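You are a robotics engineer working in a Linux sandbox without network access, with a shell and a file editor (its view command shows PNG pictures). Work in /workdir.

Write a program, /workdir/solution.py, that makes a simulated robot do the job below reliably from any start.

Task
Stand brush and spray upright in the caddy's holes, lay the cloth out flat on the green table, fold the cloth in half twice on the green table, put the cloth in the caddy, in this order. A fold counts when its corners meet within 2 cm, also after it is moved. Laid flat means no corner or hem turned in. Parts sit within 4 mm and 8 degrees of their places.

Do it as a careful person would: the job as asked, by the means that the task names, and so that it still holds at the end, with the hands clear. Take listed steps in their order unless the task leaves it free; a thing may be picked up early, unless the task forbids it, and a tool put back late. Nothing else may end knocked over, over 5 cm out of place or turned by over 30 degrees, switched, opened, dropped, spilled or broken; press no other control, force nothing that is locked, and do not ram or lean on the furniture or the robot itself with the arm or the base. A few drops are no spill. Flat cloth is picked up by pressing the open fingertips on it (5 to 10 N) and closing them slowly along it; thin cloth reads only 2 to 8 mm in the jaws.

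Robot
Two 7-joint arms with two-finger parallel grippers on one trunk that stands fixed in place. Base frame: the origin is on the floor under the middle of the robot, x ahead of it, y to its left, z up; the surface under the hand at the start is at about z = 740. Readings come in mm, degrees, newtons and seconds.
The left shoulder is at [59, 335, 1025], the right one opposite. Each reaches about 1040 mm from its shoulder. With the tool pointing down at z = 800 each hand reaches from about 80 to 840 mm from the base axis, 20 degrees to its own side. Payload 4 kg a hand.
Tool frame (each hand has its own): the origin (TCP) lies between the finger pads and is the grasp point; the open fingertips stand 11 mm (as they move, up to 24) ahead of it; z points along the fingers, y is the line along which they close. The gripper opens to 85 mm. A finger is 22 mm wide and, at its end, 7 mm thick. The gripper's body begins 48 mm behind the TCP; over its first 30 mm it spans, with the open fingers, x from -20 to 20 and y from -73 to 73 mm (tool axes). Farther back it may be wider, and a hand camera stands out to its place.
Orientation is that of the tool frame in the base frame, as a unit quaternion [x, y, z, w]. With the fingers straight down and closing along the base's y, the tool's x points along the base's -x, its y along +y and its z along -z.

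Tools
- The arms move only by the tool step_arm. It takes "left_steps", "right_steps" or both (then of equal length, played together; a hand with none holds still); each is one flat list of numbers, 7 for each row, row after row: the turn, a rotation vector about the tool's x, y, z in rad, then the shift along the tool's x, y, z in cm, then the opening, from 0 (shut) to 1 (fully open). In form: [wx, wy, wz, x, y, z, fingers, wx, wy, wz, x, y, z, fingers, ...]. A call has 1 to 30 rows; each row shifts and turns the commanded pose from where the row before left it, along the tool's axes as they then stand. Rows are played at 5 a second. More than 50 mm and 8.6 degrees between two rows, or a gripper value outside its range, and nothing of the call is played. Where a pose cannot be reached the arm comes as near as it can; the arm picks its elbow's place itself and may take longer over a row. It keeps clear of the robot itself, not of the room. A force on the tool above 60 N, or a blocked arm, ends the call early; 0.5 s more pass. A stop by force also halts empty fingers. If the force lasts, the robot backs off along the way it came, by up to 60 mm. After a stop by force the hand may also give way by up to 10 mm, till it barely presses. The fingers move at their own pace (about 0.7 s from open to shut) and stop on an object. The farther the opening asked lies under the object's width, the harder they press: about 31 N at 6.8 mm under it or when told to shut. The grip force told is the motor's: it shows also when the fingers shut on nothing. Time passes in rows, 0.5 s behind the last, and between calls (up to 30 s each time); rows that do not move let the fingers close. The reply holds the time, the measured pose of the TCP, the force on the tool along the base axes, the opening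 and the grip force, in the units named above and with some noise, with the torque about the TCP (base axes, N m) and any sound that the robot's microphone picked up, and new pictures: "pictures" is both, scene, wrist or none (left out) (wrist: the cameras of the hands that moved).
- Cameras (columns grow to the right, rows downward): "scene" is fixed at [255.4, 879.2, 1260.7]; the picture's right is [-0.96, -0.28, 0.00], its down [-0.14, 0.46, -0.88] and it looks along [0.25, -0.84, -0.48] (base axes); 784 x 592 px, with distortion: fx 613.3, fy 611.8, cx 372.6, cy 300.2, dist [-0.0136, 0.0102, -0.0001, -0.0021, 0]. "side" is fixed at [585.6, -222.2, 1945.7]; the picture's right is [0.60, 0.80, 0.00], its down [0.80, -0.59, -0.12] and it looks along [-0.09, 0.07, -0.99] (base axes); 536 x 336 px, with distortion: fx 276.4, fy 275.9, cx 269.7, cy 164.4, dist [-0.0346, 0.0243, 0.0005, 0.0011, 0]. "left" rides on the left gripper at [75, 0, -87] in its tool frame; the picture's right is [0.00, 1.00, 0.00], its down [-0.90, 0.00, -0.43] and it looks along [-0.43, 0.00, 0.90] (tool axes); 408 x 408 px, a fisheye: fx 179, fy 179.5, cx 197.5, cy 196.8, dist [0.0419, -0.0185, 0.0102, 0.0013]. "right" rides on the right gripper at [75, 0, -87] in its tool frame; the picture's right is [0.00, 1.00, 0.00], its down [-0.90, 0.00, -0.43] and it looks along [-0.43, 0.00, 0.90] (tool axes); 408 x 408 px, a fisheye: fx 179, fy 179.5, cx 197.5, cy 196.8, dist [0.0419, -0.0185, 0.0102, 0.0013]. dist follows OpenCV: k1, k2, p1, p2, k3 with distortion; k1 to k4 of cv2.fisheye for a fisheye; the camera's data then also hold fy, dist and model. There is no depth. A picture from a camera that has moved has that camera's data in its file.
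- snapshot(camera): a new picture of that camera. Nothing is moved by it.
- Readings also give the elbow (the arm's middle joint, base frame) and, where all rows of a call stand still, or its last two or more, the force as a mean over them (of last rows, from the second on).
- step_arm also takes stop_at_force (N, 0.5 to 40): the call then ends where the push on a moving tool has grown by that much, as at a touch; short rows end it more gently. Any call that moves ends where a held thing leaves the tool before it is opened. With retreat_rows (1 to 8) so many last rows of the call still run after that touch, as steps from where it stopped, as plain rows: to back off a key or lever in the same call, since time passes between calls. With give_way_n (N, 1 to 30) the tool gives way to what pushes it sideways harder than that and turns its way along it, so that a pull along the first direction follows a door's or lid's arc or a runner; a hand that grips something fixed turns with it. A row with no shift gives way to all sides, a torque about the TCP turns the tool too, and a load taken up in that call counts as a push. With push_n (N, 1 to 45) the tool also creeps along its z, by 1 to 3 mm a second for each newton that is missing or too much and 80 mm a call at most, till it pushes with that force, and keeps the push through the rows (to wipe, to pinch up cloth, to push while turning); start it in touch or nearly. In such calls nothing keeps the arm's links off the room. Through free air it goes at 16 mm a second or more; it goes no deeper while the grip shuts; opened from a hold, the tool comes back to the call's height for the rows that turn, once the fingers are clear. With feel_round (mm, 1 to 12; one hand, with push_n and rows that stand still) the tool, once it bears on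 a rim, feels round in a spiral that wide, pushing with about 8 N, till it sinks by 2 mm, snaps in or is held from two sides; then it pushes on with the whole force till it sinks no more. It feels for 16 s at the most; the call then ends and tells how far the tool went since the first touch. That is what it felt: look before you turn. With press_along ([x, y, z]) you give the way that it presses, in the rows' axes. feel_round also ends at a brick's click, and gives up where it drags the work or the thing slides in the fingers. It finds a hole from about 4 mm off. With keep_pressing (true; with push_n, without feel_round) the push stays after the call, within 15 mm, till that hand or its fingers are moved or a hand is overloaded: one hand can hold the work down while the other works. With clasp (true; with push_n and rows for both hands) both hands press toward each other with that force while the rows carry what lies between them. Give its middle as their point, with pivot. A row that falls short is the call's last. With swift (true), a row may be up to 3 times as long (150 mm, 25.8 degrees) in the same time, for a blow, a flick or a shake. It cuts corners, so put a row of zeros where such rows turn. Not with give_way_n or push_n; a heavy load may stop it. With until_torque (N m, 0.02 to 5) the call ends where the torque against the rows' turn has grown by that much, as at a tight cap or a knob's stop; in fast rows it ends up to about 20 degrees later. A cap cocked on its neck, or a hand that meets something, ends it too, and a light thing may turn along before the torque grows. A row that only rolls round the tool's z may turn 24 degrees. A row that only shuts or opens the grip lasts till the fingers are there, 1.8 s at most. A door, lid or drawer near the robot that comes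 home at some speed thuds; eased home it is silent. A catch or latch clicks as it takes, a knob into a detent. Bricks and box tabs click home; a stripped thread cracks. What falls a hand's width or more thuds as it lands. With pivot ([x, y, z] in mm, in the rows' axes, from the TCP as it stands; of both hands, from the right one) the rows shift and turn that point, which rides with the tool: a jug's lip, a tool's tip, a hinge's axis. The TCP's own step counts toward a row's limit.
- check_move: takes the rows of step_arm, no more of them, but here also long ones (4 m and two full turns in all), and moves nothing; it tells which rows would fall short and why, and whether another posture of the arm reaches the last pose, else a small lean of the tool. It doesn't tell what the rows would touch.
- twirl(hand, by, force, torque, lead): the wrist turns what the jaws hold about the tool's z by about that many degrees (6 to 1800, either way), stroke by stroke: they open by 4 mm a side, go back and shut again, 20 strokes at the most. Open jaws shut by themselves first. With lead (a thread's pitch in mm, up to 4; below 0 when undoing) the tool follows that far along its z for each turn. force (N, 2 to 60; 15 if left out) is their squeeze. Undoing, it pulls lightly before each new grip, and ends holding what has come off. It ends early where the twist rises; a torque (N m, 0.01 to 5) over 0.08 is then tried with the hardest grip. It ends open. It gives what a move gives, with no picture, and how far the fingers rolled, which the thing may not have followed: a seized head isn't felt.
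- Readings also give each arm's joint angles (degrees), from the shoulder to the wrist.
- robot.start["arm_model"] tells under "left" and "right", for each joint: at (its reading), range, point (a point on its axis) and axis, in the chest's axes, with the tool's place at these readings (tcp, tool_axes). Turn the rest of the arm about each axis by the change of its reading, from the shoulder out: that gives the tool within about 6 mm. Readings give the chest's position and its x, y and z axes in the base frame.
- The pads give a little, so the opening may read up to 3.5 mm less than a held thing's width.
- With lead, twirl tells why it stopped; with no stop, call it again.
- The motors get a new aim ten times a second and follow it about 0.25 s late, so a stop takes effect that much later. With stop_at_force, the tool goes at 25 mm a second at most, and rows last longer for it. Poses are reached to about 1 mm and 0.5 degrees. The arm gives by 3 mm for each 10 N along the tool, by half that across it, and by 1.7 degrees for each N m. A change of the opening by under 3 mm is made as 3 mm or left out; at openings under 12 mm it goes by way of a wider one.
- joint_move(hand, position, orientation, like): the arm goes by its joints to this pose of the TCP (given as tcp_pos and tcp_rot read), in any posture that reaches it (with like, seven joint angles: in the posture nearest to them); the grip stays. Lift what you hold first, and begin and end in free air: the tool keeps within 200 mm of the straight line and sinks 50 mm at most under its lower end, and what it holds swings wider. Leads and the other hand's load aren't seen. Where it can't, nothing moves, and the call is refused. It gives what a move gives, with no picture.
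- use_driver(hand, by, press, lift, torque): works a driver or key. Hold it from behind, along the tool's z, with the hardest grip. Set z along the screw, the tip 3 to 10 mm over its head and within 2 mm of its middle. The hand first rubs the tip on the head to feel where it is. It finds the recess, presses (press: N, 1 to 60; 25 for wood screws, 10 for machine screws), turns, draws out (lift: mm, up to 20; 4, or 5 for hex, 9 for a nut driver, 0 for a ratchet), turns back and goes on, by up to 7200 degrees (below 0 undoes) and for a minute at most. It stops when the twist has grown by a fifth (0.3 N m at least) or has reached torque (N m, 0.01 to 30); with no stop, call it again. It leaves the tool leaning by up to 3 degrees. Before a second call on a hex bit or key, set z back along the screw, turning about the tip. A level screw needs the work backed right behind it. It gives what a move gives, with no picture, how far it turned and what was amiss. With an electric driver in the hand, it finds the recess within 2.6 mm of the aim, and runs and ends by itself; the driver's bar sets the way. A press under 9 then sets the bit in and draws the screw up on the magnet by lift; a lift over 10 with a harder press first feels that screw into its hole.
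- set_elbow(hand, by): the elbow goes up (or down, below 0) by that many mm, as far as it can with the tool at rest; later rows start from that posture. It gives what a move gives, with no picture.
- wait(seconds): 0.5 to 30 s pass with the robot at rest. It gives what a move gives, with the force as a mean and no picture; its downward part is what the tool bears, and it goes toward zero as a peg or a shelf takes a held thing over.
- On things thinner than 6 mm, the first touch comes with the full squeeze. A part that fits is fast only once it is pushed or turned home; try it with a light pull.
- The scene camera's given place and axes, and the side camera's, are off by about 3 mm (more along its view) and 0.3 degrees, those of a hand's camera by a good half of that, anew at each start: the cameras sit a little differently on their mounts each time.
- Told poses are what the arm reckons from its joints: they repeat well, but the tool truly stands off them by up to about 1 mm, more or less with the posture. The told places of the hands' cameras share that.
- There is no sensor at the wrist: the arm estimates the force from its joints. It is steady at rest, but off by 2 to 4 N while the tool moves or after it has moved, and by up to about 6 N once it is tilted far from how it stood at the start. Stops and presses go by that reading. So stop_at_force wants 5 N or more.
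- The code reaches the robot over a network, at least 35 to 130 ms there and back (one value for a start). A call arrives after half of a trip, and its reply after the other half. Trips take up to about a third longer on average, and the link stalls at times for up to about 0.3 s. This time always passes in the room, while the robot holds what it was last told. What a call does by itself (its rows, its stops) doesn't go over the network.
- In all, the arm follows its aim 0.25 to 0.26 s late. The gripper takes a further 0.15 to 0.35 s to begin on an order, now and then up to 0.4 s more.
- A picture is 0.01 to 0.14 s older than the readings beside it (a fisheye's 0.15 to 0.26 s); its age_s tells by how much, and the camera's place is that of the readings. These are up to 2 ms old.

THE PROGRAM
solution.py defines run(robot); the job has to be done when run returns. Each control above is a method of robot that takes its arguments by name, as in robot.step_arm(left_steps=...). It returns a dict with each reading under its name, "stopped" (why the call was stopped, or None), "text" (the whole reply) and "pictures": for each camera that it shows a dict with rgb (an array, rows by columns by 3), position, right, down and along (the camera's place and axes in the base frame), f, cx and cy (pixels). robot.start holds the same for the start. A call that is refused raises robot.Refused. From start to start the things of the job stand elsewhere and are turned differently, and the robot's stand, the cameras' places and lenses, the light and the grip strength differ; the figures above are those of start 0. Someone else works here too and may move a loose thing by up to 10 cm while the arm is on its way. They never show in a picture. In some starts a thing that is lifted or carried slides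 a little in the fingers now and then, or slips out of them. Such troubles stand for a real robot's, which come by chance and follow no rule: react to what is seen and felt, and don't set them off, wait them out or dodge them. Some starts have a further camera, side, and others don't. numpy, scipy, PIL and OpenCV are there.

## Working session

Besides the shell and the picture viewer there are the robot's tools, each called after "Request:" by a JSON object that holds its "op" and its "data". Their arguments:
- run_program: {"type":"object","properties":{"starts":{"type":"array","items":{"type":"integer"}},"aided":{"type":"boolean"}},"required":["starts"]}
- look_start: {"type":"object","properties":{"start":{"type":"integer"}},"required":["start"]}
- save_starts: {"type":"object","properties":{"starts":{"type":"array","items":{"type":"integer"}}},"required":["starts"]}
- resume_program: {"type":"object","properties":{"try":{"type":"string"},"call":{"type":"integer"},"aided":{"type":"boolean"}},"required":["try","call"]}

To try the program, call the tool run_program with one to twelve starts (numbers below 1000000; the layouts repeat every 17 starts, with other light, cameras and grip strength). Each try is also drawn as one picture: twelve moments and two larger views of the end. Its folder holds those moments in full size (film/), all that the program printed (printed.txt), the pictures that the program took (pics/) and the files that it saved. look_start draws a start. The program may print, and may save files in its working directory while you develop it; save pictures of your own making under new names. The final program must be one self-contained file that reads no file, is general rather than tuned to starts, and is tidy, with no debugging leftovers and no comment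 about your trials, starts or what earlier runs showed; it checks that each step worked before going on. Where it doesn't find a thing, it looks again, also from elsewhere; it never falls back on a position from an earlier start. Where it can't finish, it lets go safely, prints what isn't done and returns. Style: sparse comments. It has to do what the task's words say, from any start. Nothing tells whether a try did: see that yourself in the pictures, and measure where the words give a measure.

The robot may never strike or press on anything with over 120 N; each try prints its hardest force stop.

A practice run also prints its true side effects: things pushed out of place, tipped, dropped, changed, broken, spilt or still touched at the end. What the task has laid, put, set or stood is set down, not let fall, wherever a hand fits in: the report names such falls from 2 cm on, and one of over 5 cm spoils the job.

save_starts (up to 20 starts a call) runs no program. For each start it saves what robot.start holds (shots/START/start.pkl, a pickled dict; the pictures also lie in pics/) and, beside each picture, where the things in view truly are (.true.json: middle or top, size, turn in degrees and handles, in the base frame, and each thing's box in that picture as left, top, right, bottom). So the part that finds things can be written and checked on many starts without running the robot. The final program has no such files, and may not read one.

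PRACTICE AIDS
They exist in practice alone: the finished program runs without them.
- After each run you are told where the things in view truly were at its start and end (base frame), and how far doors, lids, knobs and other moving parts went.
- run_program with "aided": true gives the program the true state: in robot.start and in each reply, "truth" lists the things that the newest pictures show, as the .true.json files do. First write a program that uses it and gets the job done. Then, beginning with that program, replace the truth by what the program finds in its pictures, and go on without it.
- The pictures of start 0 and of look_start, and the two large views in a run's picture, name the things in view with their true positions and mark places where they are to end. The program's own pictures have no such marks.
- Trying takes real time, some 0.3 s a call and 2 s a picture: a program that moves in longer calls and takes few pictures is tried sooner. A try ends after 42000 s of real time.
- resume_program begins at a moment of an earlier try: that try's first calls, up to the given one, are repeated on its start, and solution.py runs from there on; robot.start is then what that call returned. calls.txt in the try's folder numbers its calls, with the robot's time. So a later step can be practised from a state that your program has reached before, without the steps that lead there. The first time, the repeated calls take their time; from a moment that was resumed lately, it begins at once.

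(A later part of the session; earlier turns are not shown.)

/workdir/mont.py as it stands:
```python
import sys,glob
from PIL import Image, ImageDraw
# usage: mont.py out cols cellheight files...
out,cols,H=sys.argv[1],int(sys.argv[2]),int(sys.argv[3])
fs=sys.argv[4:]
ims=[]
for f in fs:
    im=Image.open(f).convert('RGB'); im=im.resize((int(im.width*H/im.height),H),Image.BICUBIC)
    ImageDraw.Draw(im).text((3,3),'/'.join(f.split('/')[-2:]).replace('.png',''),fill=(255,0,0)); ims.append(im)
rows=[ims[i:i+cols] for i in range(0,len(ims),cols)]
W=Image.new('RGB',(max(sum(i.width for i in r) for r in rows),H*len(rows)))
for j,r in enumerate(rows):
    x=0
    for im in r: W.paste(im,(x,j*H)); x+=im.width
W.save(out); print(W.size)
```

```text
lift t=28.1 stop= None | l p=[461.2, -42.3, 1187.1] F=[0.1, -3.1, 1.2] w=3.5 g=7.7 | r p=[360.6, -332.0, 1020.6] F=[0.1, 1.8, 2.8] w=85.1 g=0.1
    a corners [[449.0, -44.0, 1153.0], [502.0, -43.0, 1043.0], [421.0, -141.0, 921.0], [460.0, -56.0, 1178.0]] c [464.0, -88.0, 1092.0] top 1196.0 open 0.09
laid t=34.0 stop= None | l p=[459.0, 347.8, 783.5] F=[-1.2, -3.2, 2.5] w=3.5 g=8.3 | r p=[459.8, 58.6, 939.2] F=[-1.1, 2.2, 2.5] w=85.1 g=0.0
    b corners [[448.0, 352.0, 750.0], [507.0, 221.0, 741.0], [418.0, 60.0, 746.0], [458.0, 336.0, 772.0]] c [465.0, 234.0, 764.0] top 808.0 open 0.2
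corner C [423.9411255  61.0588745] 46.31120908171737 len 288.8764402520226
C press t=37.3 stop= None | l p=[459.0, 347.9, 783.5] F=[-1.1, -2.1, 2.7] w=3.5 g=7.7 | r p=[442.3, 124.1, 765.6] F=[-2.3, -0.5, 6.7] w=30.4 g=0.1
C pinch t=44.7 stop= None | l p=[459.0, 347.9, 783.5] F=[-1.2, -2.0, 2.9] w=3.5 g=8.2 | r p=[442.4, 125.1, 766.7] F=[-2.4, 0.3, 7.1] w=3.5 g=5.1
    c corners [[447.0, 352.0, 750.0], [507.0, 221.0, 741.0], [413.0, 66.0, 743.0], [458.0, 336.0, 772.0]] c [464.0, 234.0, 764.0] top 808.0 open 0.18
tent t=48.4 stop= None | l p=[561.4, 258.3, 1029.0] F=[-0.9, -2.0, -0.1] w=3.5 g=8.1 | r p=[558.6, -83.5, 1026.5] F=[0.1, 1.2, 2.5] w=2.9 g=3.6
    d corners [[550.0, 268.0, 996.0], [574.0, 174.0, 870.0], [547.0, -115.0, 964.0], [584.0, 143.0, 955.0]] c [569.0, 103.0, 976.0] top 1026.0 open 0.18
tri t=51.5 stop= None | l p=[310.0, 258.9, 770.9] F=[-0.1, 0.9, 2.3] w=3.5 g=8.2 | r p=[309.6, -82.3, 771.8] F=[0.2, 2.4, 1.6] w=2.9 g=3.2
tri t=55.6 stop= None | l p=[310.5, 258.6, 771.3] F=[0.5, 0.7, 1.6] w=3.5 g=8.1 | r p=[480.7, 47.8, 999.7] F=[-1.8, 0.2, 1.3] w=85.1 g=0.1
    e corners [[298.0, 268.0, 741.0], [428.0, 185.0, 747.0], [342.0, -106.0, 741.0], [379.0, 141.0, 758.0]] c [344.0, 108.0, 750.0] top 778.0 open 0.35
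real 531.3897671699524

start 7: the program ran to its end; ended at 52 s after 19 calls; force stops 0; side effects: sc cloth is still touched; picture: runs/004_start7/film.png
truly, at the start (base frame, mm): dusting brush middle [721.0, -318.0, 797.0], turned 94.0 degrees; screen spray middle [683.0, -422.0, 796.0], turned 70.0 degrees; cloth middle [488.0, 274.0, 758.0], its own corners [[577.0, 211.0, 741.0], [493.0, 225.0, 741.0], [390.0, 319.0, 741.0], [562.0, 260.0, 741.0]], 18% lying open; green table top [585.0, -40.0, 740.0], turned -90.0 degrees; caddy top [395.0, -330.0, 744.0], turned -90.0 degrees; fake review tile middle [475.0, -829.0, 789.0], turned -90.0 degrees; spam tile middle [550.0, -798.0, 811.0], turned -90.0 degrees; caddy middle [420.0, -330.0, 757.0], turned -90.0 degrees
truly, at the end (base frame, mm): dusting brush middle [721.0, -318.0, 797.0], turned 94.0 degrees; screen spray middle [683.0, -422.0, 796.0], turned 70.0 degrees; cloth middle [431.0, 84.0, 744.0], its own corners [[359.0, 275.0, 747.0], [419.0, -13.0, 743.0], [526.0, -107.0, 741.0], [592.0, 189.0, 741.0]], 71% lying open; green table top [585.0, -40.0, 740.0], turned -90.0 degrees; caddy top [395.0, -330.0, 744.0], turned -90.0 degrees
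corner [578.77417814 209.65674013] 80.21768379828302 [577.0, 211.0, 741.0]
A press t=10.2 stop= None | l p=[556.4, 214.1, 765.6] F=[-1.5, -1.8, 8.4] w=29.6 g=1.1 | r p=[509.4, -242.0, 1020.1] F=[-1.0, 0.8, -1.0] w=85.1 g=0.1
A pinch t=17.2 stop= None | l p=[557.1, 214.1, 766.5] F=[-2.5, 0.6, 6.8] w=3.2 g=9.5 | r p=[509.4, -242.0, 1020.0] F=[-0.9, 1.0, -1.2] w=85.1 g=0.1
lift t=22.8 stop= None | l p=[508.2, -42.3, 1187.0] F=[-0.7, -1.3, 1.4] w=2.9 g=7.3 | r p=[409.9, -332.3, 1020.2] F=[-0.5, 0.4, -0.2] w=85.1 g=0.2
    a corners [[507.0, -36.0, 1159.0], [534.0, -57.0, 917.0], [462.0, -85.0, 782.0], [526.0, -59.0, 915.0]] c [509.0, -98.0, 988.0] top 1188.0 open 0.09
laid t=29.5 stop= None | l p=[511.5, 346.8, 784.4] F=[-2.3, 0.4, 1.0] w=2.9 g=7.6 | r p=[509.9, 58.3, 939.7] F=[1.2, 1.1, 0.5] w=85.1 g=0.0
    b corners [[511.0, 357.0, 757.0], [591.0, 87.0, 741.0], [450.0, 16.0, 741.0], [565.0, 108.0, 741.0]] c [505.0, 139.0, 751.0] top 782.0 open 0.32
corner C [509.6606018  -13.22415448] 88.20668577511924 len 360.0288532850684
C press t=32.8 stop= None | l p=[511.3, 346.9, 784.5] F=[-2.3, 0.2, 0.5] w=2.9 g=7.4 | r p=[515.1, 48.6, 768.8] F=[-3.2, 1.3, 6.6] w=30.1 g=0.3
C pinch t=40.2 stop= None | l p=[511.3, 346.9, 784.5] F=[-2.3, 0.2, 0.6] w=2.9 g=7.7 | r p=[515.5, 49.1, 769.2] F=[-1.0, 0.6, 8.1] w=3.2 g=8.6
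    c corners [[511.0, 357.0, 757.0], [582.0, 60.0, 741.0], [457.0, 15.0, 741.0], [563.0, 103.0, 741.0]] c [505.0, 137.0, 750.0] top 782.0 open 0.32
tent t=44.0 stop= None | l p=[609.1, 256.5, 1030.3] F=[-0.5, -3.0, 2.3] w=2.9 g=7.0 | r p=[611.7, -80.7, 1025.4] F=[0.0, 4.7, 1.2] w=2.9 g=7.2
    d corners [[608.0, 272.0, 1005.0], [628.0, -31.0, 942.0], [605.0, -102.0, 799.0], [608.0, 163.0, 758.0]] c [606.0, 66.0, 923.0] top 1024.0 open 0.11
tri t=47.1 stop= None | l p=[359.4, 257.4, 772.6] F=[-1.2, -6.0, -0.6] w=2.9 g=7.6 | r p=[361.1, -83.0, 772.6] F=[0.3, 5.2, 2.1] w=2.9 g=7.1
tri t=51.9 stop= None | l p=[359.7, 260.2, 771.8] F=[-0.4, -1.9, 0.3] w=2.9 g=7.5 | r p=[529.0, 45.8, 998.0] F=[-0.6, 0.4, -0.1] w=85.1 g=0.0
    e corners [[359.0, 275.0, 747.0], [419.0, -13.0, 743.0], [526.0, -107.0, 741.0], [592.0, 189.0, 741.0]] c [431.0, 84.0, 744.0] top 765.0 open 0.71
real 590.6327683925629

start 8: the program ran to its end; ended at 49 s after 19 calls; force stops 0; side effects: sc cloth is still touched; picture: runs/004_start8/film.png
truly, at the start (base frame, mm): dusting brush middle [641.0, -310.0, 797.0], turned 104.0 degrees; screen spray middle [573.0, -242.0, 796.0], turned 64.0 degrees; cloth middle [437.0, 295.0, 757.0], its own corners [[518.0, 209.0, 742.0], [454.0, 243.0, 741.0], [328.0, 385.0, 741.0], [485.0, 253.0, 759.0]], 22% lying open; green table top [535.0, -40.0, 740.0], turned -90.0 degrees; caddy top [345.0, -330.0, 744.0], turned -90.0 degrees; spam tile middle [500.0, -798.0, 811.0], turned -90.0 degrees; fake review tile middle [425.0, -829.0, 789.0], turned -90.0 degrees; caddy middle [370.0, -330.0, 757.0], turned -90.0 degrees; complaint tile middle [500.0, -860.0, 811.0], turned -90.0 degrees; spam tile middle [425.0, -891.0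, 789.0], turned -90.0 degrees
truly, at the end (base frame, mm): dusting brush middle [641.0, -310.0, 797.0], turned 104.0 degrees; screen spray middle [573.0, -242.0, 796.0], turned 64.0 degrees; cloth middle [442.0, 217.0, 753.0], its own corners [[310.0, 273.0, 753.0], [565.0, 238.0, 741.0], [409.0, 82.0, 746.0], [491.0, 258.0, 741.0]], 29% lying open; green table top [535.0, -40.0, 740.0], turned -90.0 degrees; caddy top [345.0, -330.0, 744.0], turned -90.0 degrees
corner [517.02076333 207.28580732] 84.06924305246869 [518.0, 209.0, 742.0]
A press t=9.9 stop= None | l p=[496.2, 218.3, 765.9] F=[-1.1, 1.0, 7.9] w=30.4 g=0.8 | r p=[459.7, -243.3, 1020.8] F=[-0.9, 0.2, -0.6] w=85.3 g=0.1
A pinch t=17.7 stop= None | l p=[496.9, 218.3, 767.0] F=[0.6, 1.5, 6.8] w=3.2 g=6.4 | r p=[459.7, -243.3, 1020.8] F=[-1.1, 0.3, -0.4] w=85.3 g=0.1
lift t=24.4 stop= None | l p=[457.2, -40.3, 1186.4] F=[-1.0, 0.7, 0.0] w=2.9 g=5.2 | r p=[360.5, -332.2, 1019.5] F=[0.0, 1.4, 0.4] w=85.3 g=0.2
    a corners [[456.0, -35.0, 1163.0], [506.0, -34.0, 911.0], [421.0, -27.0, 769.0], [499.0, -41.0, 901.0]] c [456.0, -71.0, 972.0] top 1182.0 open 0.09
laid t=31.0 stop= None | l p=[458.7, 346.5, 784.4] F=[0.5, 1.6, -0.7] w=2.9 g=5.1 | r p=[458.2, 57.9, 940.8] F=[-1.6, 1.1, -0.3] w=85.3 g=0.0
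    b corners [[459.0, 356.0, 763.0], [529.0, 114.0, 741.0], [417.0, -10.0, 745.0], [465.0, 140.0, 741.0]] c [450.0, 141.0, 750.0] top 779.0 open 0.36
corner C [414.65307768 -11.45741228] 102.14197936728402 len 360.6572339149284
C press t=34.7 stop= None | l p=[458.7, 346.5, 784.5] F=[0.7, 1.6, -0.7] w=2.9 g=5.0 | r p=[364.7, 23.8, 765.4] F=[-0.1, 0.7, 7.2] w=30.4 g=0.7
C pinch t=37.4 stop= None | l p=[458.7, 346.5, 784.5] F=[0.8, 1.5, -0.7] w=2.9 g=5.4 | r p=[364.8, 24.2, 766.3] F=[0.6, 1.9, 6.7] w=0.0 g=28.3
    c corners [[459.0, 356.0, 763.0], [529.0, 114.0, 741.0], [399.0, -6.0, 756.0], [465.0, 140.0, 741.0]] c [447.0, 141.0, 750.0] top 777.0 open 0.37
tent t=41.1 stop= None | l p=[558.9, 258.4, 1030.3] F=[-1.1, 2.6, 0.7] w=2.9 g=5.5 | r p=[560.2, -81.9, 1027.0] F=[-0.8, 0.9, 0.5] w=0.0 g=28.6
    d corners [[558.0, 271.0, 1011.0], [623.0, 203.0, 745.0], [410.0, 97.0, 746.0], [597.0, 242.0, 742.0]] c [534.0, 198.0, 823.0] top 1018.0 open 0.22
tri t=44.9 stop= None | l p=[309.5, 259.4, 772.4] F=[1.5, -0.1, 0.4] w=2.9 g=5.3 | r p=[310.5, -82.7, 770.7] F=[-0.1, 0.5, -1.1] w=0.0 g=28.4
tri t=49.2 stop= None | l p=[309.5, 259.5, 772.5] F=[0.9, 0.8, 1.3] w=2.9 g=6.0 | r p=[479.0, 48.1, 999.3] F=[-0.3, 0.0, 0.7] w=84.7 g=0.0
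    e corners [[310.0, 273.0, 753.0], [565.0, 238.0, 741.0], [409.0, 82.0, 746.0], [491.0, 258.0, 741.0]] c [442.0, 217.0, 753.0] top 785.0 open 0.29
real 484.3021516799927

start 10: the program ran to its end; ended at 55 s after 19 calls; force stops 0; side effects: sc cloth is still touched; picture: runs/004_start10/film.png
truly, at the start (base frame, mm): dusting brush middle [632.0, -329.0, 797.0], turned -90.0 degrees; screen spray middle [585.0, -255.0, 796.0], turned 87.0 degrees; cloth middle [387.0, 200.0, 759.0], its own corners [[480.0, 145.0, 742.0], [399.0, 171.0, 741.0], [281.0, 215.0, 741.0], [454.0, 185.0, 768.0]], 19% lying open; green table top [535.0, -40.0, 740.0], turned -90.0 degrees; caddy top [345.0, -330.0, 744.0], turned -90.0 degrees; spam tile middle [500.0, -798.0, 811.0], turned -90.0 degrees; fake review tile middle [425.0, -829.0, 789.0], turned -90.0 degrees; complaint tile middle [500.0, -860.0, 811.0], turned -90.0 degrees; spam tile middle [425.0, -891.0, 789.0], turned -90.0 degrees; fake review tile middle [500.0, -922.0, 811.0], turned -90.0 degrees; complaint tile middle [425.0, -953.0, 789.0], turned -90.0 degrees; spam tile middle [500.0, -984.0, 811.0], turned -90.0 degrees; caddy middle [370.0, -330.0, 757.0], turned -90.0 degrees; leaflet middle [714.0, -885.0, 873.0], turned -90.0 degrees
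truly, at the end (base frame, mm): dusting brush middle [632.0, -329.0, 797.0], turned -90.0 degrees; screen spray middle [585.0, -255.0, 796.0], turned 87.0 degrees; cloth middle [389.0, 80.0, 747.0], its own corners [[309.0, 276.0, 742.0], [532.0, 101.0, 751.0], [330.0, -130.0, 741.0], [404.0, 74.0, 741.0]], 47% lying open; green table top [535.0, -40.0, 740.0], turned -90.0 degrees; caddy top [345.0, -330.0, 744.0], turned -90.0 degrees
corner [477.11154281 144.21668801] 87.07644855923708 [480.0, 145.0, 742.0]
A press t=10.5 stop= None | l p=[454.1, 148.3, 766.4] F=[0.3, 0.6, 9.4] w=30.9 g=0.6 | r p=[460.1, -242.8, 1020.6] F=[0.8, 0.3, -1.9] w=85.2 g=0.0
A pinch t=17.9 stop= None | l p=[454.5, 147.9, 767.8] F=[0.4, -0.5, 6.6] w=5.1 g=4.4 | r p=[460.1, -242.8, 1020.6] F=[0.9, 0.4, -1.9] w=85.2 g=0.0
lift t=24.1 stop= None | l p=[457.6, -40.9, 1187.3] F=[-1.4, 0.1, -0.3] w=2.4 g=23.5 | r p=[360.8, -330.7, 1020.4] F=[2.0, 0.1, -1.0] w=85.2 g=0.1
    a corners [[457.0, -36.0, 1153.0], [452.0, -132.0, 915.0], [448.0, -70.0, 772.0], [439.0, 2.0, 908.0]] c [453.0, -68.0, 977.0] top 1182.0 open 0.09
laid t=30.7 stop= None | l p=[460.8, 347.4, 784.7] F=[-0.9, 0.3, -0.2] w=2.4 g=24.2 | r p=[460.4, 56.1, 939.5] F=[1.0, 0.4, -1.5] w=85.2 g=0.0
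    b corners [[460.0, 358.0, 752.0], [479.0, 67.0, 771.0], [455.0, -56.0, 741.0], [447.0, 143.0, 741.0]] c [452.0, 146.0, 750.0] top 775.0 open 0.38
corner C [455.00562656 -54.60749821] 86.34296089326543 len 402.04925492021914
C press t=34.5 stop= None | l p=[460.7, 347.5, 784.9] F=[-1.4, 0.0, -0.2] w=2.4 g=23.8 | r p=[415.1, -4.2, 765.1] F=[0.9, -1.3, 7.3] w=30.0 g=0.6
C pinch t=42.9 stop= None | l p=[460.7, 347.5, 784.9] F=[-1.5, -0.2, -0.2] w=2.4 g=23.8 | r p=[415.0, -3.3, 765.8] F=[2.1, 0.3, 7.2] w=2.1 g=23.8
    c corners [[460.0, 358.0, 752.0], [475.0, 67.0, 772.0], [438.0, -57.0, 741.0], [446.0, 143.0, 741.0]] c [450.0, 146.0, 750.0] top 776.0 open 0.36
tent t=46.5 stop= None | l p=[559.8, 258.7, 1030.5] F=[0.0, -1.1, 1.3] w=2.4 g=23.7 | r p=[561.1, -82.3, 1026.5] F=[0.9, -0.3, -1.3] w=2.1 g=24.4
    d corners [[559.0, 275.0, 1000.0], [581.0, 98.0, 776.0], [579.0, -124.0, 979.0], [561.0, 63.0, 796.0]] c [561.0, 81.0, 919.0] top 1018.0 open 0.22
tri t=50.4 stop= None | l p=[309.7, 259.6, 772.4] F=[-0.8, 0.3, 0.4] w=2.4 g=24.1 | r p=[310.0, -81.7, 770.8] F=[0.5, -0.2, -0.2] w=2.1 g=24.2
tri t=54.9 stop= None | l p=[309.7, 259.7, 772.5] F=[-2.4, 0.5, 0.8] w=2.4 g=23.6 | r p=[480.2, 47.6, 999.5] F=[1.2, -0.3, -0.8] w=85.2 g=0.1
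    e corners [[309.0, 276.0, 742.0], [532.0, 101.0, 751.0], [330.0, -130.0, 741.0], [404.0, 74.0, 741.0]] c [389.0, 80.0, 747.0] top 776.0 open 0.47
real 556.6649806499481

start 13: the program ran to its end; ended at 55 s after 19 calls; force stops 0; side effects: sc cloth is still touched; picture: runs/004_start13/film.png
truly, at the start (base frame, mm): dusting brush middle [662.0, -247.0, 797.0], turned 139.0 degrees; screen spray middle [769.0, -431.0, 796.0], turned -50.0 degrees; cloth middle [489.0, 192.0, 760.0], its own corners [[577.0, 162.0, 741.0], [493.0, 193.0, 741.0], [431.0, 148.0, 741.0], [575.0, 160.0, 743.0]], 18% lying open; green table top [585.0, -90.0, 740.0], turned -90.0 degrees; caddy top [395.0, -380.0, 744.0], turned -90.0 degrees; fake review tile middle [475.0, -879.0, 789.0], turned -90.0 degrees; spam tile middle [550.0, -848.0, 811.0], turned -90.0 degrees; complaint tile middle [550.0, -910.0, 811.0], turned -90.0 degrees; spam tile middle [475.0, -941.0, 789.0], turned -90.0 degrees; fake review tile middle [550.0, -972.0, 811.0], turned -90.0 degrees; complaint tile middle [475.0, -1003.0, 789.0], turned -90.0 degrees; caddy middle [420.0, -380.0, 757.0], turned -90.0 degrees; spam tile middle [550.0, -1034.0, 811.0], turned -90.0 degrees
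truly, at the end (base frame, mm): dusting brush middle [662.0, -247.0, 797.0], turned 139.0 degrees; screen spray middle [769.0, -431.0, 796.0], turned -50.0 degrees; cloth middle [404.0, 31.0, 748.0], its own corners [[504.0, 44.0, 741.0], [387.0, -154.0, 741.0], [455.0, 53.0, 741.0], [341.0, 223.0, 753.0]], 42% lying open; green table top [585.0, -90.0, 740.0], turned -90.0 degrees; caddy top [395.0, -380.0, 744.0], turned -90.0 degrees
corner [571.84686858 155.48119712] 122.64184603984486 [577.0, 162.0, 741.0]
A press t=10.9 stop= None | l p=[548.8, 162.5, 766.9] F=[-2.8, 0.4, 6.2] w=29.6 g=0.3 | r p=[509.4, -293.8, 1020.7] F=[0.4, 0.6, 0.0] w=85.2 g=0.0
A pinch t=18.3 stop= None | l p=[549.7, 162.5, 768.2] F=[-1.3, -0.8, 6.9] w=4.4 g=3.5 | r p=[509.4, -293.8, 1020.7] F=[0.4, 0.5, 0.3] w=85.2 g=0.0
lift t=24.9 stop= None | l p=[510.2, -92.5, 1186.3] F=[0.4, 0.1, -1.6] w=2.0 g=22.7 | r p=[411.0, -379.9, 1018.7] F=[1.9, 0.7, -0.8] w=85.2 g=0.0
    a corners [[542.0, -123.0, 921.0], [553.0, -152.0, 827.0], [450.0, -145.0, 931.0], [488.0, -100.0, 1136.0]] c [521.0, -124.0, 1008.0] top 1187.0 open 0.13
laid t=31.6 stop= None | l p=[508.6, 298.2, 785.6] F=[-1.1, -3.8, 0.5] w=2.0 g=22.3 | r p=[509.0, 7.6, 940.5] F=[0.8, -1.4, -1.3] w=85.2 g=0.0
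    b corners [[502.0, 78.0, 741.0], [567.0, -29.0, 742.0], [437.0, 87.0, 741.0], [484.0, 306.0, 743.0]] c [526.0, 130.0, 757.0] top 803.0 open 0.38
corner C [589.6320008  -39.22817087] 69.69779329160052 len 347.0215492622461
C press t=35.6 stop= None | l p=[508.5, 298.2, 785.7] F=[-0.7, -3.1, 0.9] w=2.0 g=22.8 | r p=[595.9, 25.8, 765.5] F=[0.0, -1.4, 6.3] w=30.8 g=1.2
C pinch t=43.0 stop= None | l p=[508.5, 298.2, 785.7] F=[-0.6, -3.1, 0.8] w=2.0 g=22.5 | r p=[596.4, 26.2, 766.7] F=[-0.8, -1.0, 7.0] w=4.8 g=3.0
    c corners [[500.0, 79.0, 741.0], [576.0, -22.0, 744.0], [437.0, 87.0, 741.0], [484.0, 306.0, 743.0]] c [528.0, 131.0, 756.0] top 803.0 open 0.36
tent t=46.8 stop= None | l p=[610.1, 208.5, 1030.2] F=[0.5, -2.9, -1.6] w=2.0 g=22.3 | r p=[609.8, -133.6, 1024.5] F=[-0.3, -1.1, 0.9] w=2.0 g=22.7
    d corners [[614.0, 14.0, 819.0], [600.0, -126.0, 937.0], [593.0, 37.0, 810.0], [586.0, 218.0, 981.0]] c [607.0, 27.0, 954.0] top 1023.0 open 0.16
tri t=50.0 stop= None | l p=[359.9, 207.6, 772.1] F=[0.6, -0.4, 1.0] w=2.0 g=22.6 | r p=[359.7, -132.8, 772.1] F=[0.8, -0.4, 0.1] w=2.0 g=22.7
tri t=54.4 stop= None | l p=[360.0, 207.3, 772.1] F=[-0.3, -1.0, 0.1] w=2.0 g=22.7 | r p=[530.1, -1.3, 999.3] F=[1.0, 1.1, -0.7] w=85.2 g=0.0
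    e corners [[504.0, 44.0, 741.0], [387.0, -154.0, 741.0], [455.0, 53.0, 741.0], [341.0, 223.0, 753.0]] c [404.0, 31.0, 748.0] top 768.0 open 0.42
real 566.9097826480865

start 14: the program ran to its end; ended at 49 s after 19 calls; force stops 0; side effects: sc cloth is still touched; picture: runs/004_start14/film.png
truly, at the start (base frame, mm): dusting brush middle [618.0, -302.0, 797.0], turned -117.0 degrees; screen spray middle [629.0, -483.0, 796.0], turned 160.0 degrees; cloth middle [357.0, 169.0, 758.0], its own corners [[446.0, 123.0, 741.0], [355.0, 143.0, 741.0], [292.0, 143.0, 749.0], [425.0, 87.0, 741.0]], 21% lying open; green table top [535.0, -90.0, 740.0], turned -90.0 degrees; caddy top [345.0, -380.0, 744.0], turned -90.0 degrees; caddy middle [370.0, -380.0, 757.0], turned -90.0 degrees; fake review tile middle [425.0, -879.0, 789.0], turned -90.0 degrees; spam tile middle [500.0, -848.0, 811.0], turned -90.0 degrees
truly, at the end (base frame, mm): dusting brush middle [618.0, -302.0, 797.0], turned -117.0 degrees; screen spray middle [629.0, -483.0, 796.0], turned 160.0 degrees; cloth middle [397.0, 183.0, 758.0], its own corners [[313.0, 222.0, 745.0], [535.0, 157.0, 774.0], [494.0, 214.0, 751.0], [358.0, 189.0, 745.0]], 22% lying open; green table top [535.0, -90.0, 740.0], turned -90.0 degrees; caddy top [345.0, -380.0, 744.0], turned -90.0 degrees
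corner [442.         122.43650814] 149.31876676648054 [446.0, 123.0, 741.0]
A press t=11.6 stop= None | l p=[418.4, 120.7, 765.9] F=[-0.9, 0.2, 8.1] w=29.1 g=0.6 | r p=[459.6, -293.0, 1020.4] F=[-0.5, 0.1, -0.6] w=85.1 g=0.1
A pinch t=14.8 stop= None | l p=[418.9, 120.0, 767.6] F=[-0.6, 0.1, 6.4] w=3.6 g=22.8 | r p=[459.6, -293.0, 1020.3] F=[-0.4, 0.2, -0.5] w=85.1 g=0.1
lift t=20.0 stop= None | l p=[459.0, -93.0, 1185.3] F=[-0.9, 2.3, 1.4] w=2.8 g=22.6 | r p=[360.4, -381.6, 1019.3] F=[0.1, 1.3, -0.6] w=85.1 g=0.0
    a corners [[459.0, -91.0, 1147.0], [511.0, -97.0, 938.0], [499.0, -74.0, 953.0], [484.0, -119.0, 1130.0]] c [460.0, -133.0, 1070.0] top 1192.0 open 0.1
laid t=25.9 stop= None | l p=[461.7, 297.6, 784.7] F=[-0.2, 1.3, 1.5] w=2.8 g=22.6 | r p=[459.7, 7.9, 939.2] F=[-0.5, -0.9, 1.0] w=85.1 g=0.0
    b corners [[463.0, 306.0, 747.0], [507.0, 85.0, 741.0], [455.0, 195.0, 742.0], [481.0, 253.0, 746.0]] c [461.0, 187.0, 759.0] top 799.0 open 0.3
corner C [499.50683771  53.91289334] 117.12990703059835 len 246.60243901869367
C press t=29.4 stop= None | l p=[461.5, 297.6, 784.7] F=[-0.1, 1.1, 1.3] w=2.8 g=22.3 | r p=[441.4, 67.8, 764.1] F=[-0.9, -0.4, 3.1] w=30.5 g=0.3
C pinch t=36.4 stop= None | l p=[461.5, 297.6, 784.7] F=[-0.1, 1.1, 1.3] w=2.8 g=22.6 | r p=[441.0, 68.5, 764.4] F=[-0.5, 0.7, 6.2] w=1.7 g=0.4
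    c corners [[463.0, 306.0, 747.0], [494.0, 76.0, 741.0], [455.0, 195.0, 742.0], [481.0, 253.0, 746.0]] c [460.0, 187.0, 759.0] top 798.0 open 0.29
tent t=40.9 stop= None | l p=[561.2, 207.7, 1030.0] F=[0.3, 0.1, -0.3] w=2.8 g=23.0 | r p=[560.3, -132.4, 1025.8] F=[-0.2, 1.4, 1.5] w=0.0 g=18.7
    d corners [[562.0, 223.0, 994.0], [632.0, 166.0, 778.0], [576.0, 204.0, 786.0], [587.0, 185.0, 967.0]] c [560.0, 176.0, 904.0] top 1025.0 open 0.1
tri t=44.1 stop= None | l p=[309.5, 205.7, 772.3] F=[1.7, 1.9, 4.4] w=2.8 g=22.6 | r p=[309.1, -132.4, 772.8] F=[0.3, -0.4, 2.0] w=0.0 g=18.1
tri t=48.4 stop= None | l p=[308.9, 206.2, 772.2] F=[0.3, 1.4, 4.7] w=2.8 g=22.7 | r p=[480.9, -1.7, 999.6] F=[-1.2, -0.8, -0.2] w=85.1 g=0.1
    e corners [[313.0, 222.0, 745.0], [535.0, 157.0, 774.0], [494.0, 214.0, 751.0], [358.0, 189.0, 745.0]] c [397.0, 183.0, 758.0] top 806.0 open 0.22
real 558.0385310649872

start 16: the program ran to its end; ended at 76 s after 22 calls; force stops 0; side effects: sc cloth is still touched; picture: runs/004_start16/film.png
truly, at the start (base frame, mm): dusting brush middle [644.0, -338.0, 797.0], turned 18.0 degrees; screen spray middle [710.0, -269.0, 796.0], turned -138.0 degrees; cloth middle [408.0, 136.0, 763.0], its own corners [[513.0, 99.0, 741.0], [435.0, 92.0, 742.0], [324.0, 124.0, 745.0], [481.0, 103.0, 762.0]], 19% lying open; green table top [585.0, -90.0, 740.0], turned -90.0 degrees; caddy top [395.0, -380.0, 744.0], turned -90.0 degrees; caddy middle [420.0, -380.0, 757.0], turned -90.0 degrees
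truly, at the end (base frame, mm): dusting brush middle [644.0, -338.0, 797.0], turned 18.0 degrees; screen spray middle [710.0, -269.0, 796.0], turned -138.0 degrees; cloth middle [382.0, 58.0, 753.0], its own corners [[352.0, 221.0, 747.0], [414.0, 119.0, 746.0], [328.0, -59.0, 752.0], [525.0, 18.0, 742.0]], 38% lying open; green table top [585.0, -90.0, 740.0], turned -90.0 degrees; caddy top [395.0, -380.0, 744.0], turned -90.0 degrees
corner [514.37332614  96.62808966] 67.07919586851114 [513.0, 99.0, 741.0]
A press t=15.8 stop= None | l p=[490.7, 98.7, 764.6] F=[0.7, -0.8, 7.0] w=29.2 g=0.5 | r p=[509.9, -292.3, 1019.4] F=[0.3, 0.4, 1.4] w=85.3 g=0.0
A pinch t=23.4 stop= None | l p=[491.1, 97.6, 765.2] F=[0.7, -1.3, 7.0] w=3.6 g=6.8 | r p=[509.9, -292.3, 1019.3] F=[0.4, 0.3, 1.3] w=85.3 g=0.1
lift t=28.8 stop= None | l p=[510.9, -94.5, 1184.2] F=[-1.6, 0.5, -0.4] w=3.6 g=6.6 | r p=[410.1, -381.6, 1020.1] F=[-0.4, -0.1, 0.8] w=85.3 g=0.0
    a corners [[503.0, -91.0, 1156.0], [533.0, -110.0, 1047.0], [456.0, -112.0, 912.0], [512.0, -102.0, 1189.0]] c [498.0, -138.0, 1094.0] top 1199.0 open 0.07
laid t=35.6 stop= None | l p=[510.0, 297.2, 783.4] F=[-0.2, 0.1, 0.1] w=3.2 g=5.7 | r p=[509.9, 7.4, 940.3] F=[-0.4, -0.2, 0.6] w=85.3 g=0.1
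    b corners [[502.0, 305.0, 756.0], [544.0, 157.0, 741.0], [405.0, 26.0, 741.0], [511.0, 290.0, 787.0]] c [501.0, 181.0, 763.0] top 809.0 open 0.25
corner C [402.65010081  22.69195379] 77.53031486524605 len 294.75187580287354
C press t=47.2 stop= None | l p=[510.0, 297.3, 783.6] F=[-0.3, 0.5, -0.5] w=3.2 g=6.0 | r p=[420.1, 83.6, 765.2] F=[-0.4, -0.6, 8.3] w=31.7 g=0.6
C pinch t=55.5 stop= None | l p=[510.0, 297.3, 783.6] F=[-0.1, 0.8, -0.5] w=3.2 g=5.4 | r p=[420.4, 83.2, 766.1] F=[0.0, -1.0, 7.4] w=1.4 g=44.4
    c corners [[502.0, 305.0, 756.0], [544.0, 157.0, 741.0], [394.0, 32.0, 741.0], [511.0, 290.0, 787.0]] c [500.0, 182.0, 762.0] top 808.0 open 0.26
tent t=67.5 stop= None | l p=[611.2, 207.0, 1029.8] F=[-0.6, 0.1, -1.6] w=3.2 g=6.0 | r p=[610.1, -130.7, 1026.0] F=[-0.8, 1.2, 2.1] w=1.1 g=44.6
    d corners [[603.0, 220.0, 1005.0], [588.0, 130.0, 888.0], [606.0, -60.0, 1020.0], [667.0, 30.0, 852.0]] c [610.0, 57.0, 977.0] top 1035.0 open 0.19
tri t=71.4 stop= None | l p=[359.4, 208.3, 772.7] F=[0.6, 0.6, 0.0] w=3.2 g=5.8 | r p=[360.7, -130.2, 771.5] F=[-0.5, 1.5, 1.9] w=1.1 g=45.3
tri t=75.8 stop= None | l p=[359.5, 208.4, 772.8] F=[-0.1, 0.6, -0.4] w=3.2 g=6.2 | r p=[530.1, -3.5, 1000.5] F=[0.4, 0.2, 0.2] w=85.3 g=0.0
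    e corners [[352.0, 221.0, 747.0], [414.0, 119.0, 746.0], [328.0, -59.0, 752.0], [525.0, 18.0, 742.0]] c [382.0, 58.0, 753.0] top 782.0 open 0.38
real 742.7535135746002

start 19: the program ran to its end; ended at 49 s after 19 calls; force stops 0; side effects: sc cloth is still touched; picture: runs/004_start19/film.png
truly, at the start (base frame, mm): dusting brush middle [691.0, -322.0, 797.0], turned 106.0 degrees; screen spray middle [584.0, -273.0, 796.0], turned -128.0 degrees; cloth middle [497.0, 200.0, 756.0], its own corners [[593.0, 173.0, 742.0], [503.0, 159.0, 741.0], [396.0, 245.0, 741.0], [568.0, 209.0, 741.0]], 18% lying open; green table top [535.0, -40.0, 740.0], turned -90.0 degrees; caddy top [345.0, -330.0, 744.0], turned -90.0 degrees; spam tile middle [500.0, -798.0, 811.0], turned -90.0 degrees; fake review tile middle [425.0, -829.0, 789.0], turned -90.0 degrees; complaint tile middle [500.0, -860.0, 811.0], turned -90.0 degrees; spam tile middle [425.0, -891.0, 789.0], turned -90.0 degrees; fake review tile middle [500.0, -922.0, 811.0], turned -90.0 degrees; complaint tile middle [425.0, -953.0, 789.0], turned -90.0 degrees; spam tile middle [500.0, -984.0, 811.0], turned -90.0 degrees; leaflet middle [714.0, -885.0, 873.0], turned -90.0 degrees; caddy middle [370.0, -330.0, 757.0], turned -90.0 degrees
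truly, at the end (base frame, mm): dusting brush middle [691.0, -322.0, 797.0], turned 106.0 degrees; screen spray middle [584.0, -273.0, 796.0], turned -128.0 degrees; cloth middle [388.0, 83.0, 748.0], its own corners [[310.0, 278.0, 751.0], [494.0, 64.0, 743.0], [330.0, -128.0, 743.0], [537.0, 105.0, 741.0]], 48% lying open; green table top [535.0, -40.0, 740.0], turned -90.0 degrees; caddy top [345.0, -330.0, 744.0], turned -90.0 degrees
corner [591.54465222 169.43477048] 80.975733591225 [593.0, 173.0, 742.0]
A press t=10.9 stop= None | l p=[568.8, 164.6, 766.9] F=[-2.0, 1.3, 6.0] w=30.4 g=0.7 | r p=[459.3, -242.6, 1019.9] F=[0.9, -1.1, -1.0] w=85.1 g=0.1
A pinch t=18.2 stop= None | l p=[569.5, 165.2, 768.0] F=[-1.1, 2.5, 7.1] w=4.0 g=3.6 | r p=[459.4, -242.5, 1019.9] F=[0.8, -1.1, -1.1] w=85.1 g=0.1
lift t=24.2 stop= None | l p=[459.6, -39.6, 1187.2] F=[-1.0, 2.6, 0.0] w=2.5 g=26.4 | r p=[360.1, -332.3, 1019.3] F=[1.0, -1.2, 0.5] w=85.1 g=0.0
    a corners [[459.0, -30.0, 1160.0], [506.0, -124.0, 928.0], [435.0, -62.0, 784.0], [479.0, -110.0, 914.0]] c [455.0, -77.0, 989.0] top 1187.0 open 0.09
laid t=30.8 stop= None | l p=[460.8, 347.8, 785.2] F=[-0.6, 4.1, 0.3] w=2.5 g=26.7 | r p=[460.5, 57.9, 940.8] F=[0.6, -1.2, 0.4] w=85.1 g=0.0
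    b corners [[460.0, 362.0, 760.0], [529.0, 85.0, 741.0], [396.0, -51.0, 741.0], [495.0, 99.0, 741.0]] c [428.0, 147.0, 752.0] top 784.0 open 0.43
corner C [396.56195188 -51.5339281 ] 86.8744987317828 len 404.46769086784747
C press t=33.9 stop= None | l p=[460.7, 347.9, 785.3] F=[-0.6, 3.2, 0.1] w=2.5 g=26.8 | r p=[426.7, 3.2, 765.0] F=[-0.5, -1.5, 6.6] w=30.0 g=0.2
C pinch t=36.9 stop= None | l p=[460.6, 347.9, 785.3] F=[-0.4, 3.0, 0.0] w=2.5 g=26.4 | r p=[426.6, 4.1, 765.8] F=[0.4, 0.4, 7.1] w=2.1 g=26.8
    c corners [[460.0, 362.0, 761.0], [529.0, 86.0, 741.0], [409.0, -49.0, 741.0], [495.0, 99.0, 741.0]] c [429.0, 147.0, 752.0] top 784.0 open 0.41
tent t=40.6 stop= None | l p=[559.1, 257.7, 1029.9] F=[0.3, 0.8, -0.4] w=2.5 g=27.2 | r p=[560.1, -83.1, 1025.9] F=[2.4, -0.2, -0.1] w=2.1 g=26.8
    d corners [[558.0, 276.0, 1009.0], [578.0, 63.0, 812.0], [548.0, -113.0, 962.0], [582.0, 104.0, 769.0]] c [559.0, 81.0, 922.0] top 1020.0 open 0.23
tri t=43.6 stop= None | l p=[310.3, 260.4, 771.5] F=[-1.7, 2.5, 0.0] w=2.5 g=27.0 | r p=[310.8, -81.7, 771.8] F=[1.6, -1.3, 0.1] w=2.1 g=26.8
tri t=48.8 stop= None | l p=[310.6, 259.9, 771.9] F=[-1.7, 2.1, 1.1] w=2.5 g=27.2 | r p=[479.6, 46.8, 999.7] F=[1.0, -0.6, 0.0] w=85.1 g=0.1
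    e corners [[310.0, 278.0, 751.0], [494.0, 64.0, 743.0], [330.0, -128.0, 743.0], [537.0, 105.0, 741.0]] c [388.0, 83.0, 748.0] top 780.0 open 0.48
real 497.6123571395874

start 21: the program ran to its end; ended at 49 s after 19 calls; force stops 0; side effects: sc cloth is still touched; picture: runs/004_start21/film.png
truly, at the start (base frame, mm): dusting brush middle [684.0, -301.0, 797.0], turned -130.0 degrees; screen spray middle [658.0, -238.0, 796.0], turned 8.0 degrees; cloth middle [482.0, 248.0, 760.0], its own corners [[551.0, 153.0, 741.0], [495.0, 221.0, 741.0], [380.0, 277.0, 741.0], [525.0, 204.0, 772.0]], 19% lying open; green table top [585.0, -40.0, 740.0], turned -90.0 degrees; caddy top [395.0, -330.0, 744.0], turned -90.0 degrees; spam tile middle [550.0, -798.0, 811.0], turned -90.0 degrees; fake review tile middle [475.0, -829.0, 789.0], turned -90.0 degrees; complaint tile middle [550.0, -860.0, 811.0], turned -90.0 degrees; spam tile middle [475.0, -891.0, 789.0], turned -90.0 degrees; fake review tile middle [550.0, -922.0, 811.0], turned -90.0 degrees; complaint tile middle [475.0, -953.0, 789.0], turned -90.0 degrees; spam tile middle [550.0, -984.0, 811.0], turned -90.0 degrees; caddy middle [420.0, -330.0, 757.0], turned -90.0 degrees
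truly, at the end (base frame, mm): dusting brush middle [684.0, -301.0, 797.0], turned -130.0 degrees; screen spray middle [658.0, -238.0, 796.0], turned 8.0 degrees; cloth middle [408.0, 69.0, 752.0], its own corners [[360.0, 275.0, 749.0], [448.0, 25.0, 741.0], [380.0, -125.0, 743.0], [365.0, 20.0, 758.0]], 38% lying open; green table top [585.0, -40.0, 740.0], turned -90.0 degrees; caddy top [395.0, -330.0, 744.0], turned -90.0 degrees
corner [548.56043863 153.47824537] 83.13048934444515 [551.0, 153.0, 741.0]
A press t=8.9 stop= None | l p=[531.6, 169.8, 766.4] F=[-0.9, -0.6, 4.9] w=29.5 g=0.2 | r p=[509.9, -242.0, 1020.6] F=[1.6, -0.1, 0.9] w=85.2 g=0.0
A pinch t=16.4 stop= None | l p=[532.0, 170.3, 767.5] F=[-0.6, 0.3, 6.4] w=4.3 g=3.6 | r p=[509.8, -242.0, 1020.7] F=[1.7, -0.2, 0.9] w=85.2 g=0.2
lift t=23.6 stop= None | l p=[510.7, -41.4, 1186.6] F=[-1.0, -1.0, 0.3] w=1.9 g=33.7 | r p=[410.5, -332.3, 1020.0] F=[0.4, 1.1, 1.2] w=85.2 g=0.0
    a corners [[510.0, -33.0, 1160.0], [487.0, -75.0, 908.0], [517.0, -87.0, 773.0], [575.0, -91.0, 928.0]] c [514.0, -71.0, 981.0] top 1183.0 open 0.09
laid t=30.2 stop= None | l p=[510.4, 348.8, 786.1] F=[-0.7, -1.2, 0.9] w=1.9 g=33.6 | r p=[510.4, 57.8, 941.8] F=[-1.0, 0.3, 0.9] w=85.2 g=0.1
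    b corners [[510.0, 362.0, 762.0], [490.0, 124.0, 741.0], [504.0, -32.0, 741.0], [545.0, 91.0, 747.0]] c [509.0, 155.0, 751.0] top 778.0 open 0.38
corner C [505.10474267 -31.08927322] 84.87516379400529 len 379.92617659168616
C press t=33.4 stop= None | l p=[510.4, 348.9, 786.3] F=[-0.8, -1.2, 1.0] w=1.9 g=34.1 | r p=[548.6, 13.3, 764.7] F=[-1.2, -1.8, 5.8] w=30.0 g=0.8
C pinch t=36.4 stop= None | l p=[510.4, 349.0, 786.3] F=[-0.9, -1.2, 1.2] w=1.9 g=33.7 | r p=[549.1, 14.4, 765.2] F=[-1.9, -0.2, 7.2] w=2.4 g=34.3
    c corners [[510.0, 362.0, 762.0], [492.0, 123.0, 741.0], [519.0, -34.0, 741.0], [552.0, 92.0, 748.0]] c [514.0, 153.0, 751.0] top 779.0 open 0.35
tent t=40.8 stop= None | l p=[609.6, 258.6, 1030.8] F=[-0.6, -0.7, -0.4] w=1.9 g=34.1 | r p=[608.6, -81.6, 1025.9] F=[-0.2, 0.5, 1.5] w=2.4 g=33.7
    d corners [[609.0, 275.0, 1009.0], [593.0, 39.0, 822.0], [598.0, -121.0, 973.0], [648.0, 5.0, 994.0]] c [610.0, 67.0, 950.0] top 1025.0 open 0.25
tri t=44.0 stop= None | l p=[360.9, 258.6, 771.2] F=[0.1, -1.9, 2.5] w=1.9 g=33.8 | r p=[359.6, -80.9, 772.2] F=[0.3, 0.7, -0.5] w=2.4 g=33.8
tri t=48.5 stop= None | l p=[360.9, 258.6, 771.1] F=[-1.0, -2.2, 0.7] w=1.9 g=33.7 | r p=[530.1, 46.4, 1000.5] F=[0.0, -0.2, 1.0] w=85.2 g=0.0
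    e corners [[360.0, 275.0, 749.0], [448.0, 25.0, 741.0], [380.0, -125.0, 743.0], [365.0, 20.0, 758.0]] c [408.0, 69.0, 752.0] top 776.0 open 0.38
real 534.4693548679352
```

```bash
cd /workdir; R=runs/004_start; S="2 4 5 6 7 8 10 13 14 16 19 21"; python3 mont.py /tmp/m0.png 4 360 $(for s in $S; do echo $R$s/s1_top.png; done); python3 mont.py /tmp/m1.png 4 360 $(for s in $S; do echo $R$s/s2_top.png; done);  python3 mont.py /tmp/m2.png 4 360 $(for s in $S; do echo $R$s/d_scene.png; done)
```

```text
(1836, 1080)
(1836, 1080)
(1904, 1080)
```

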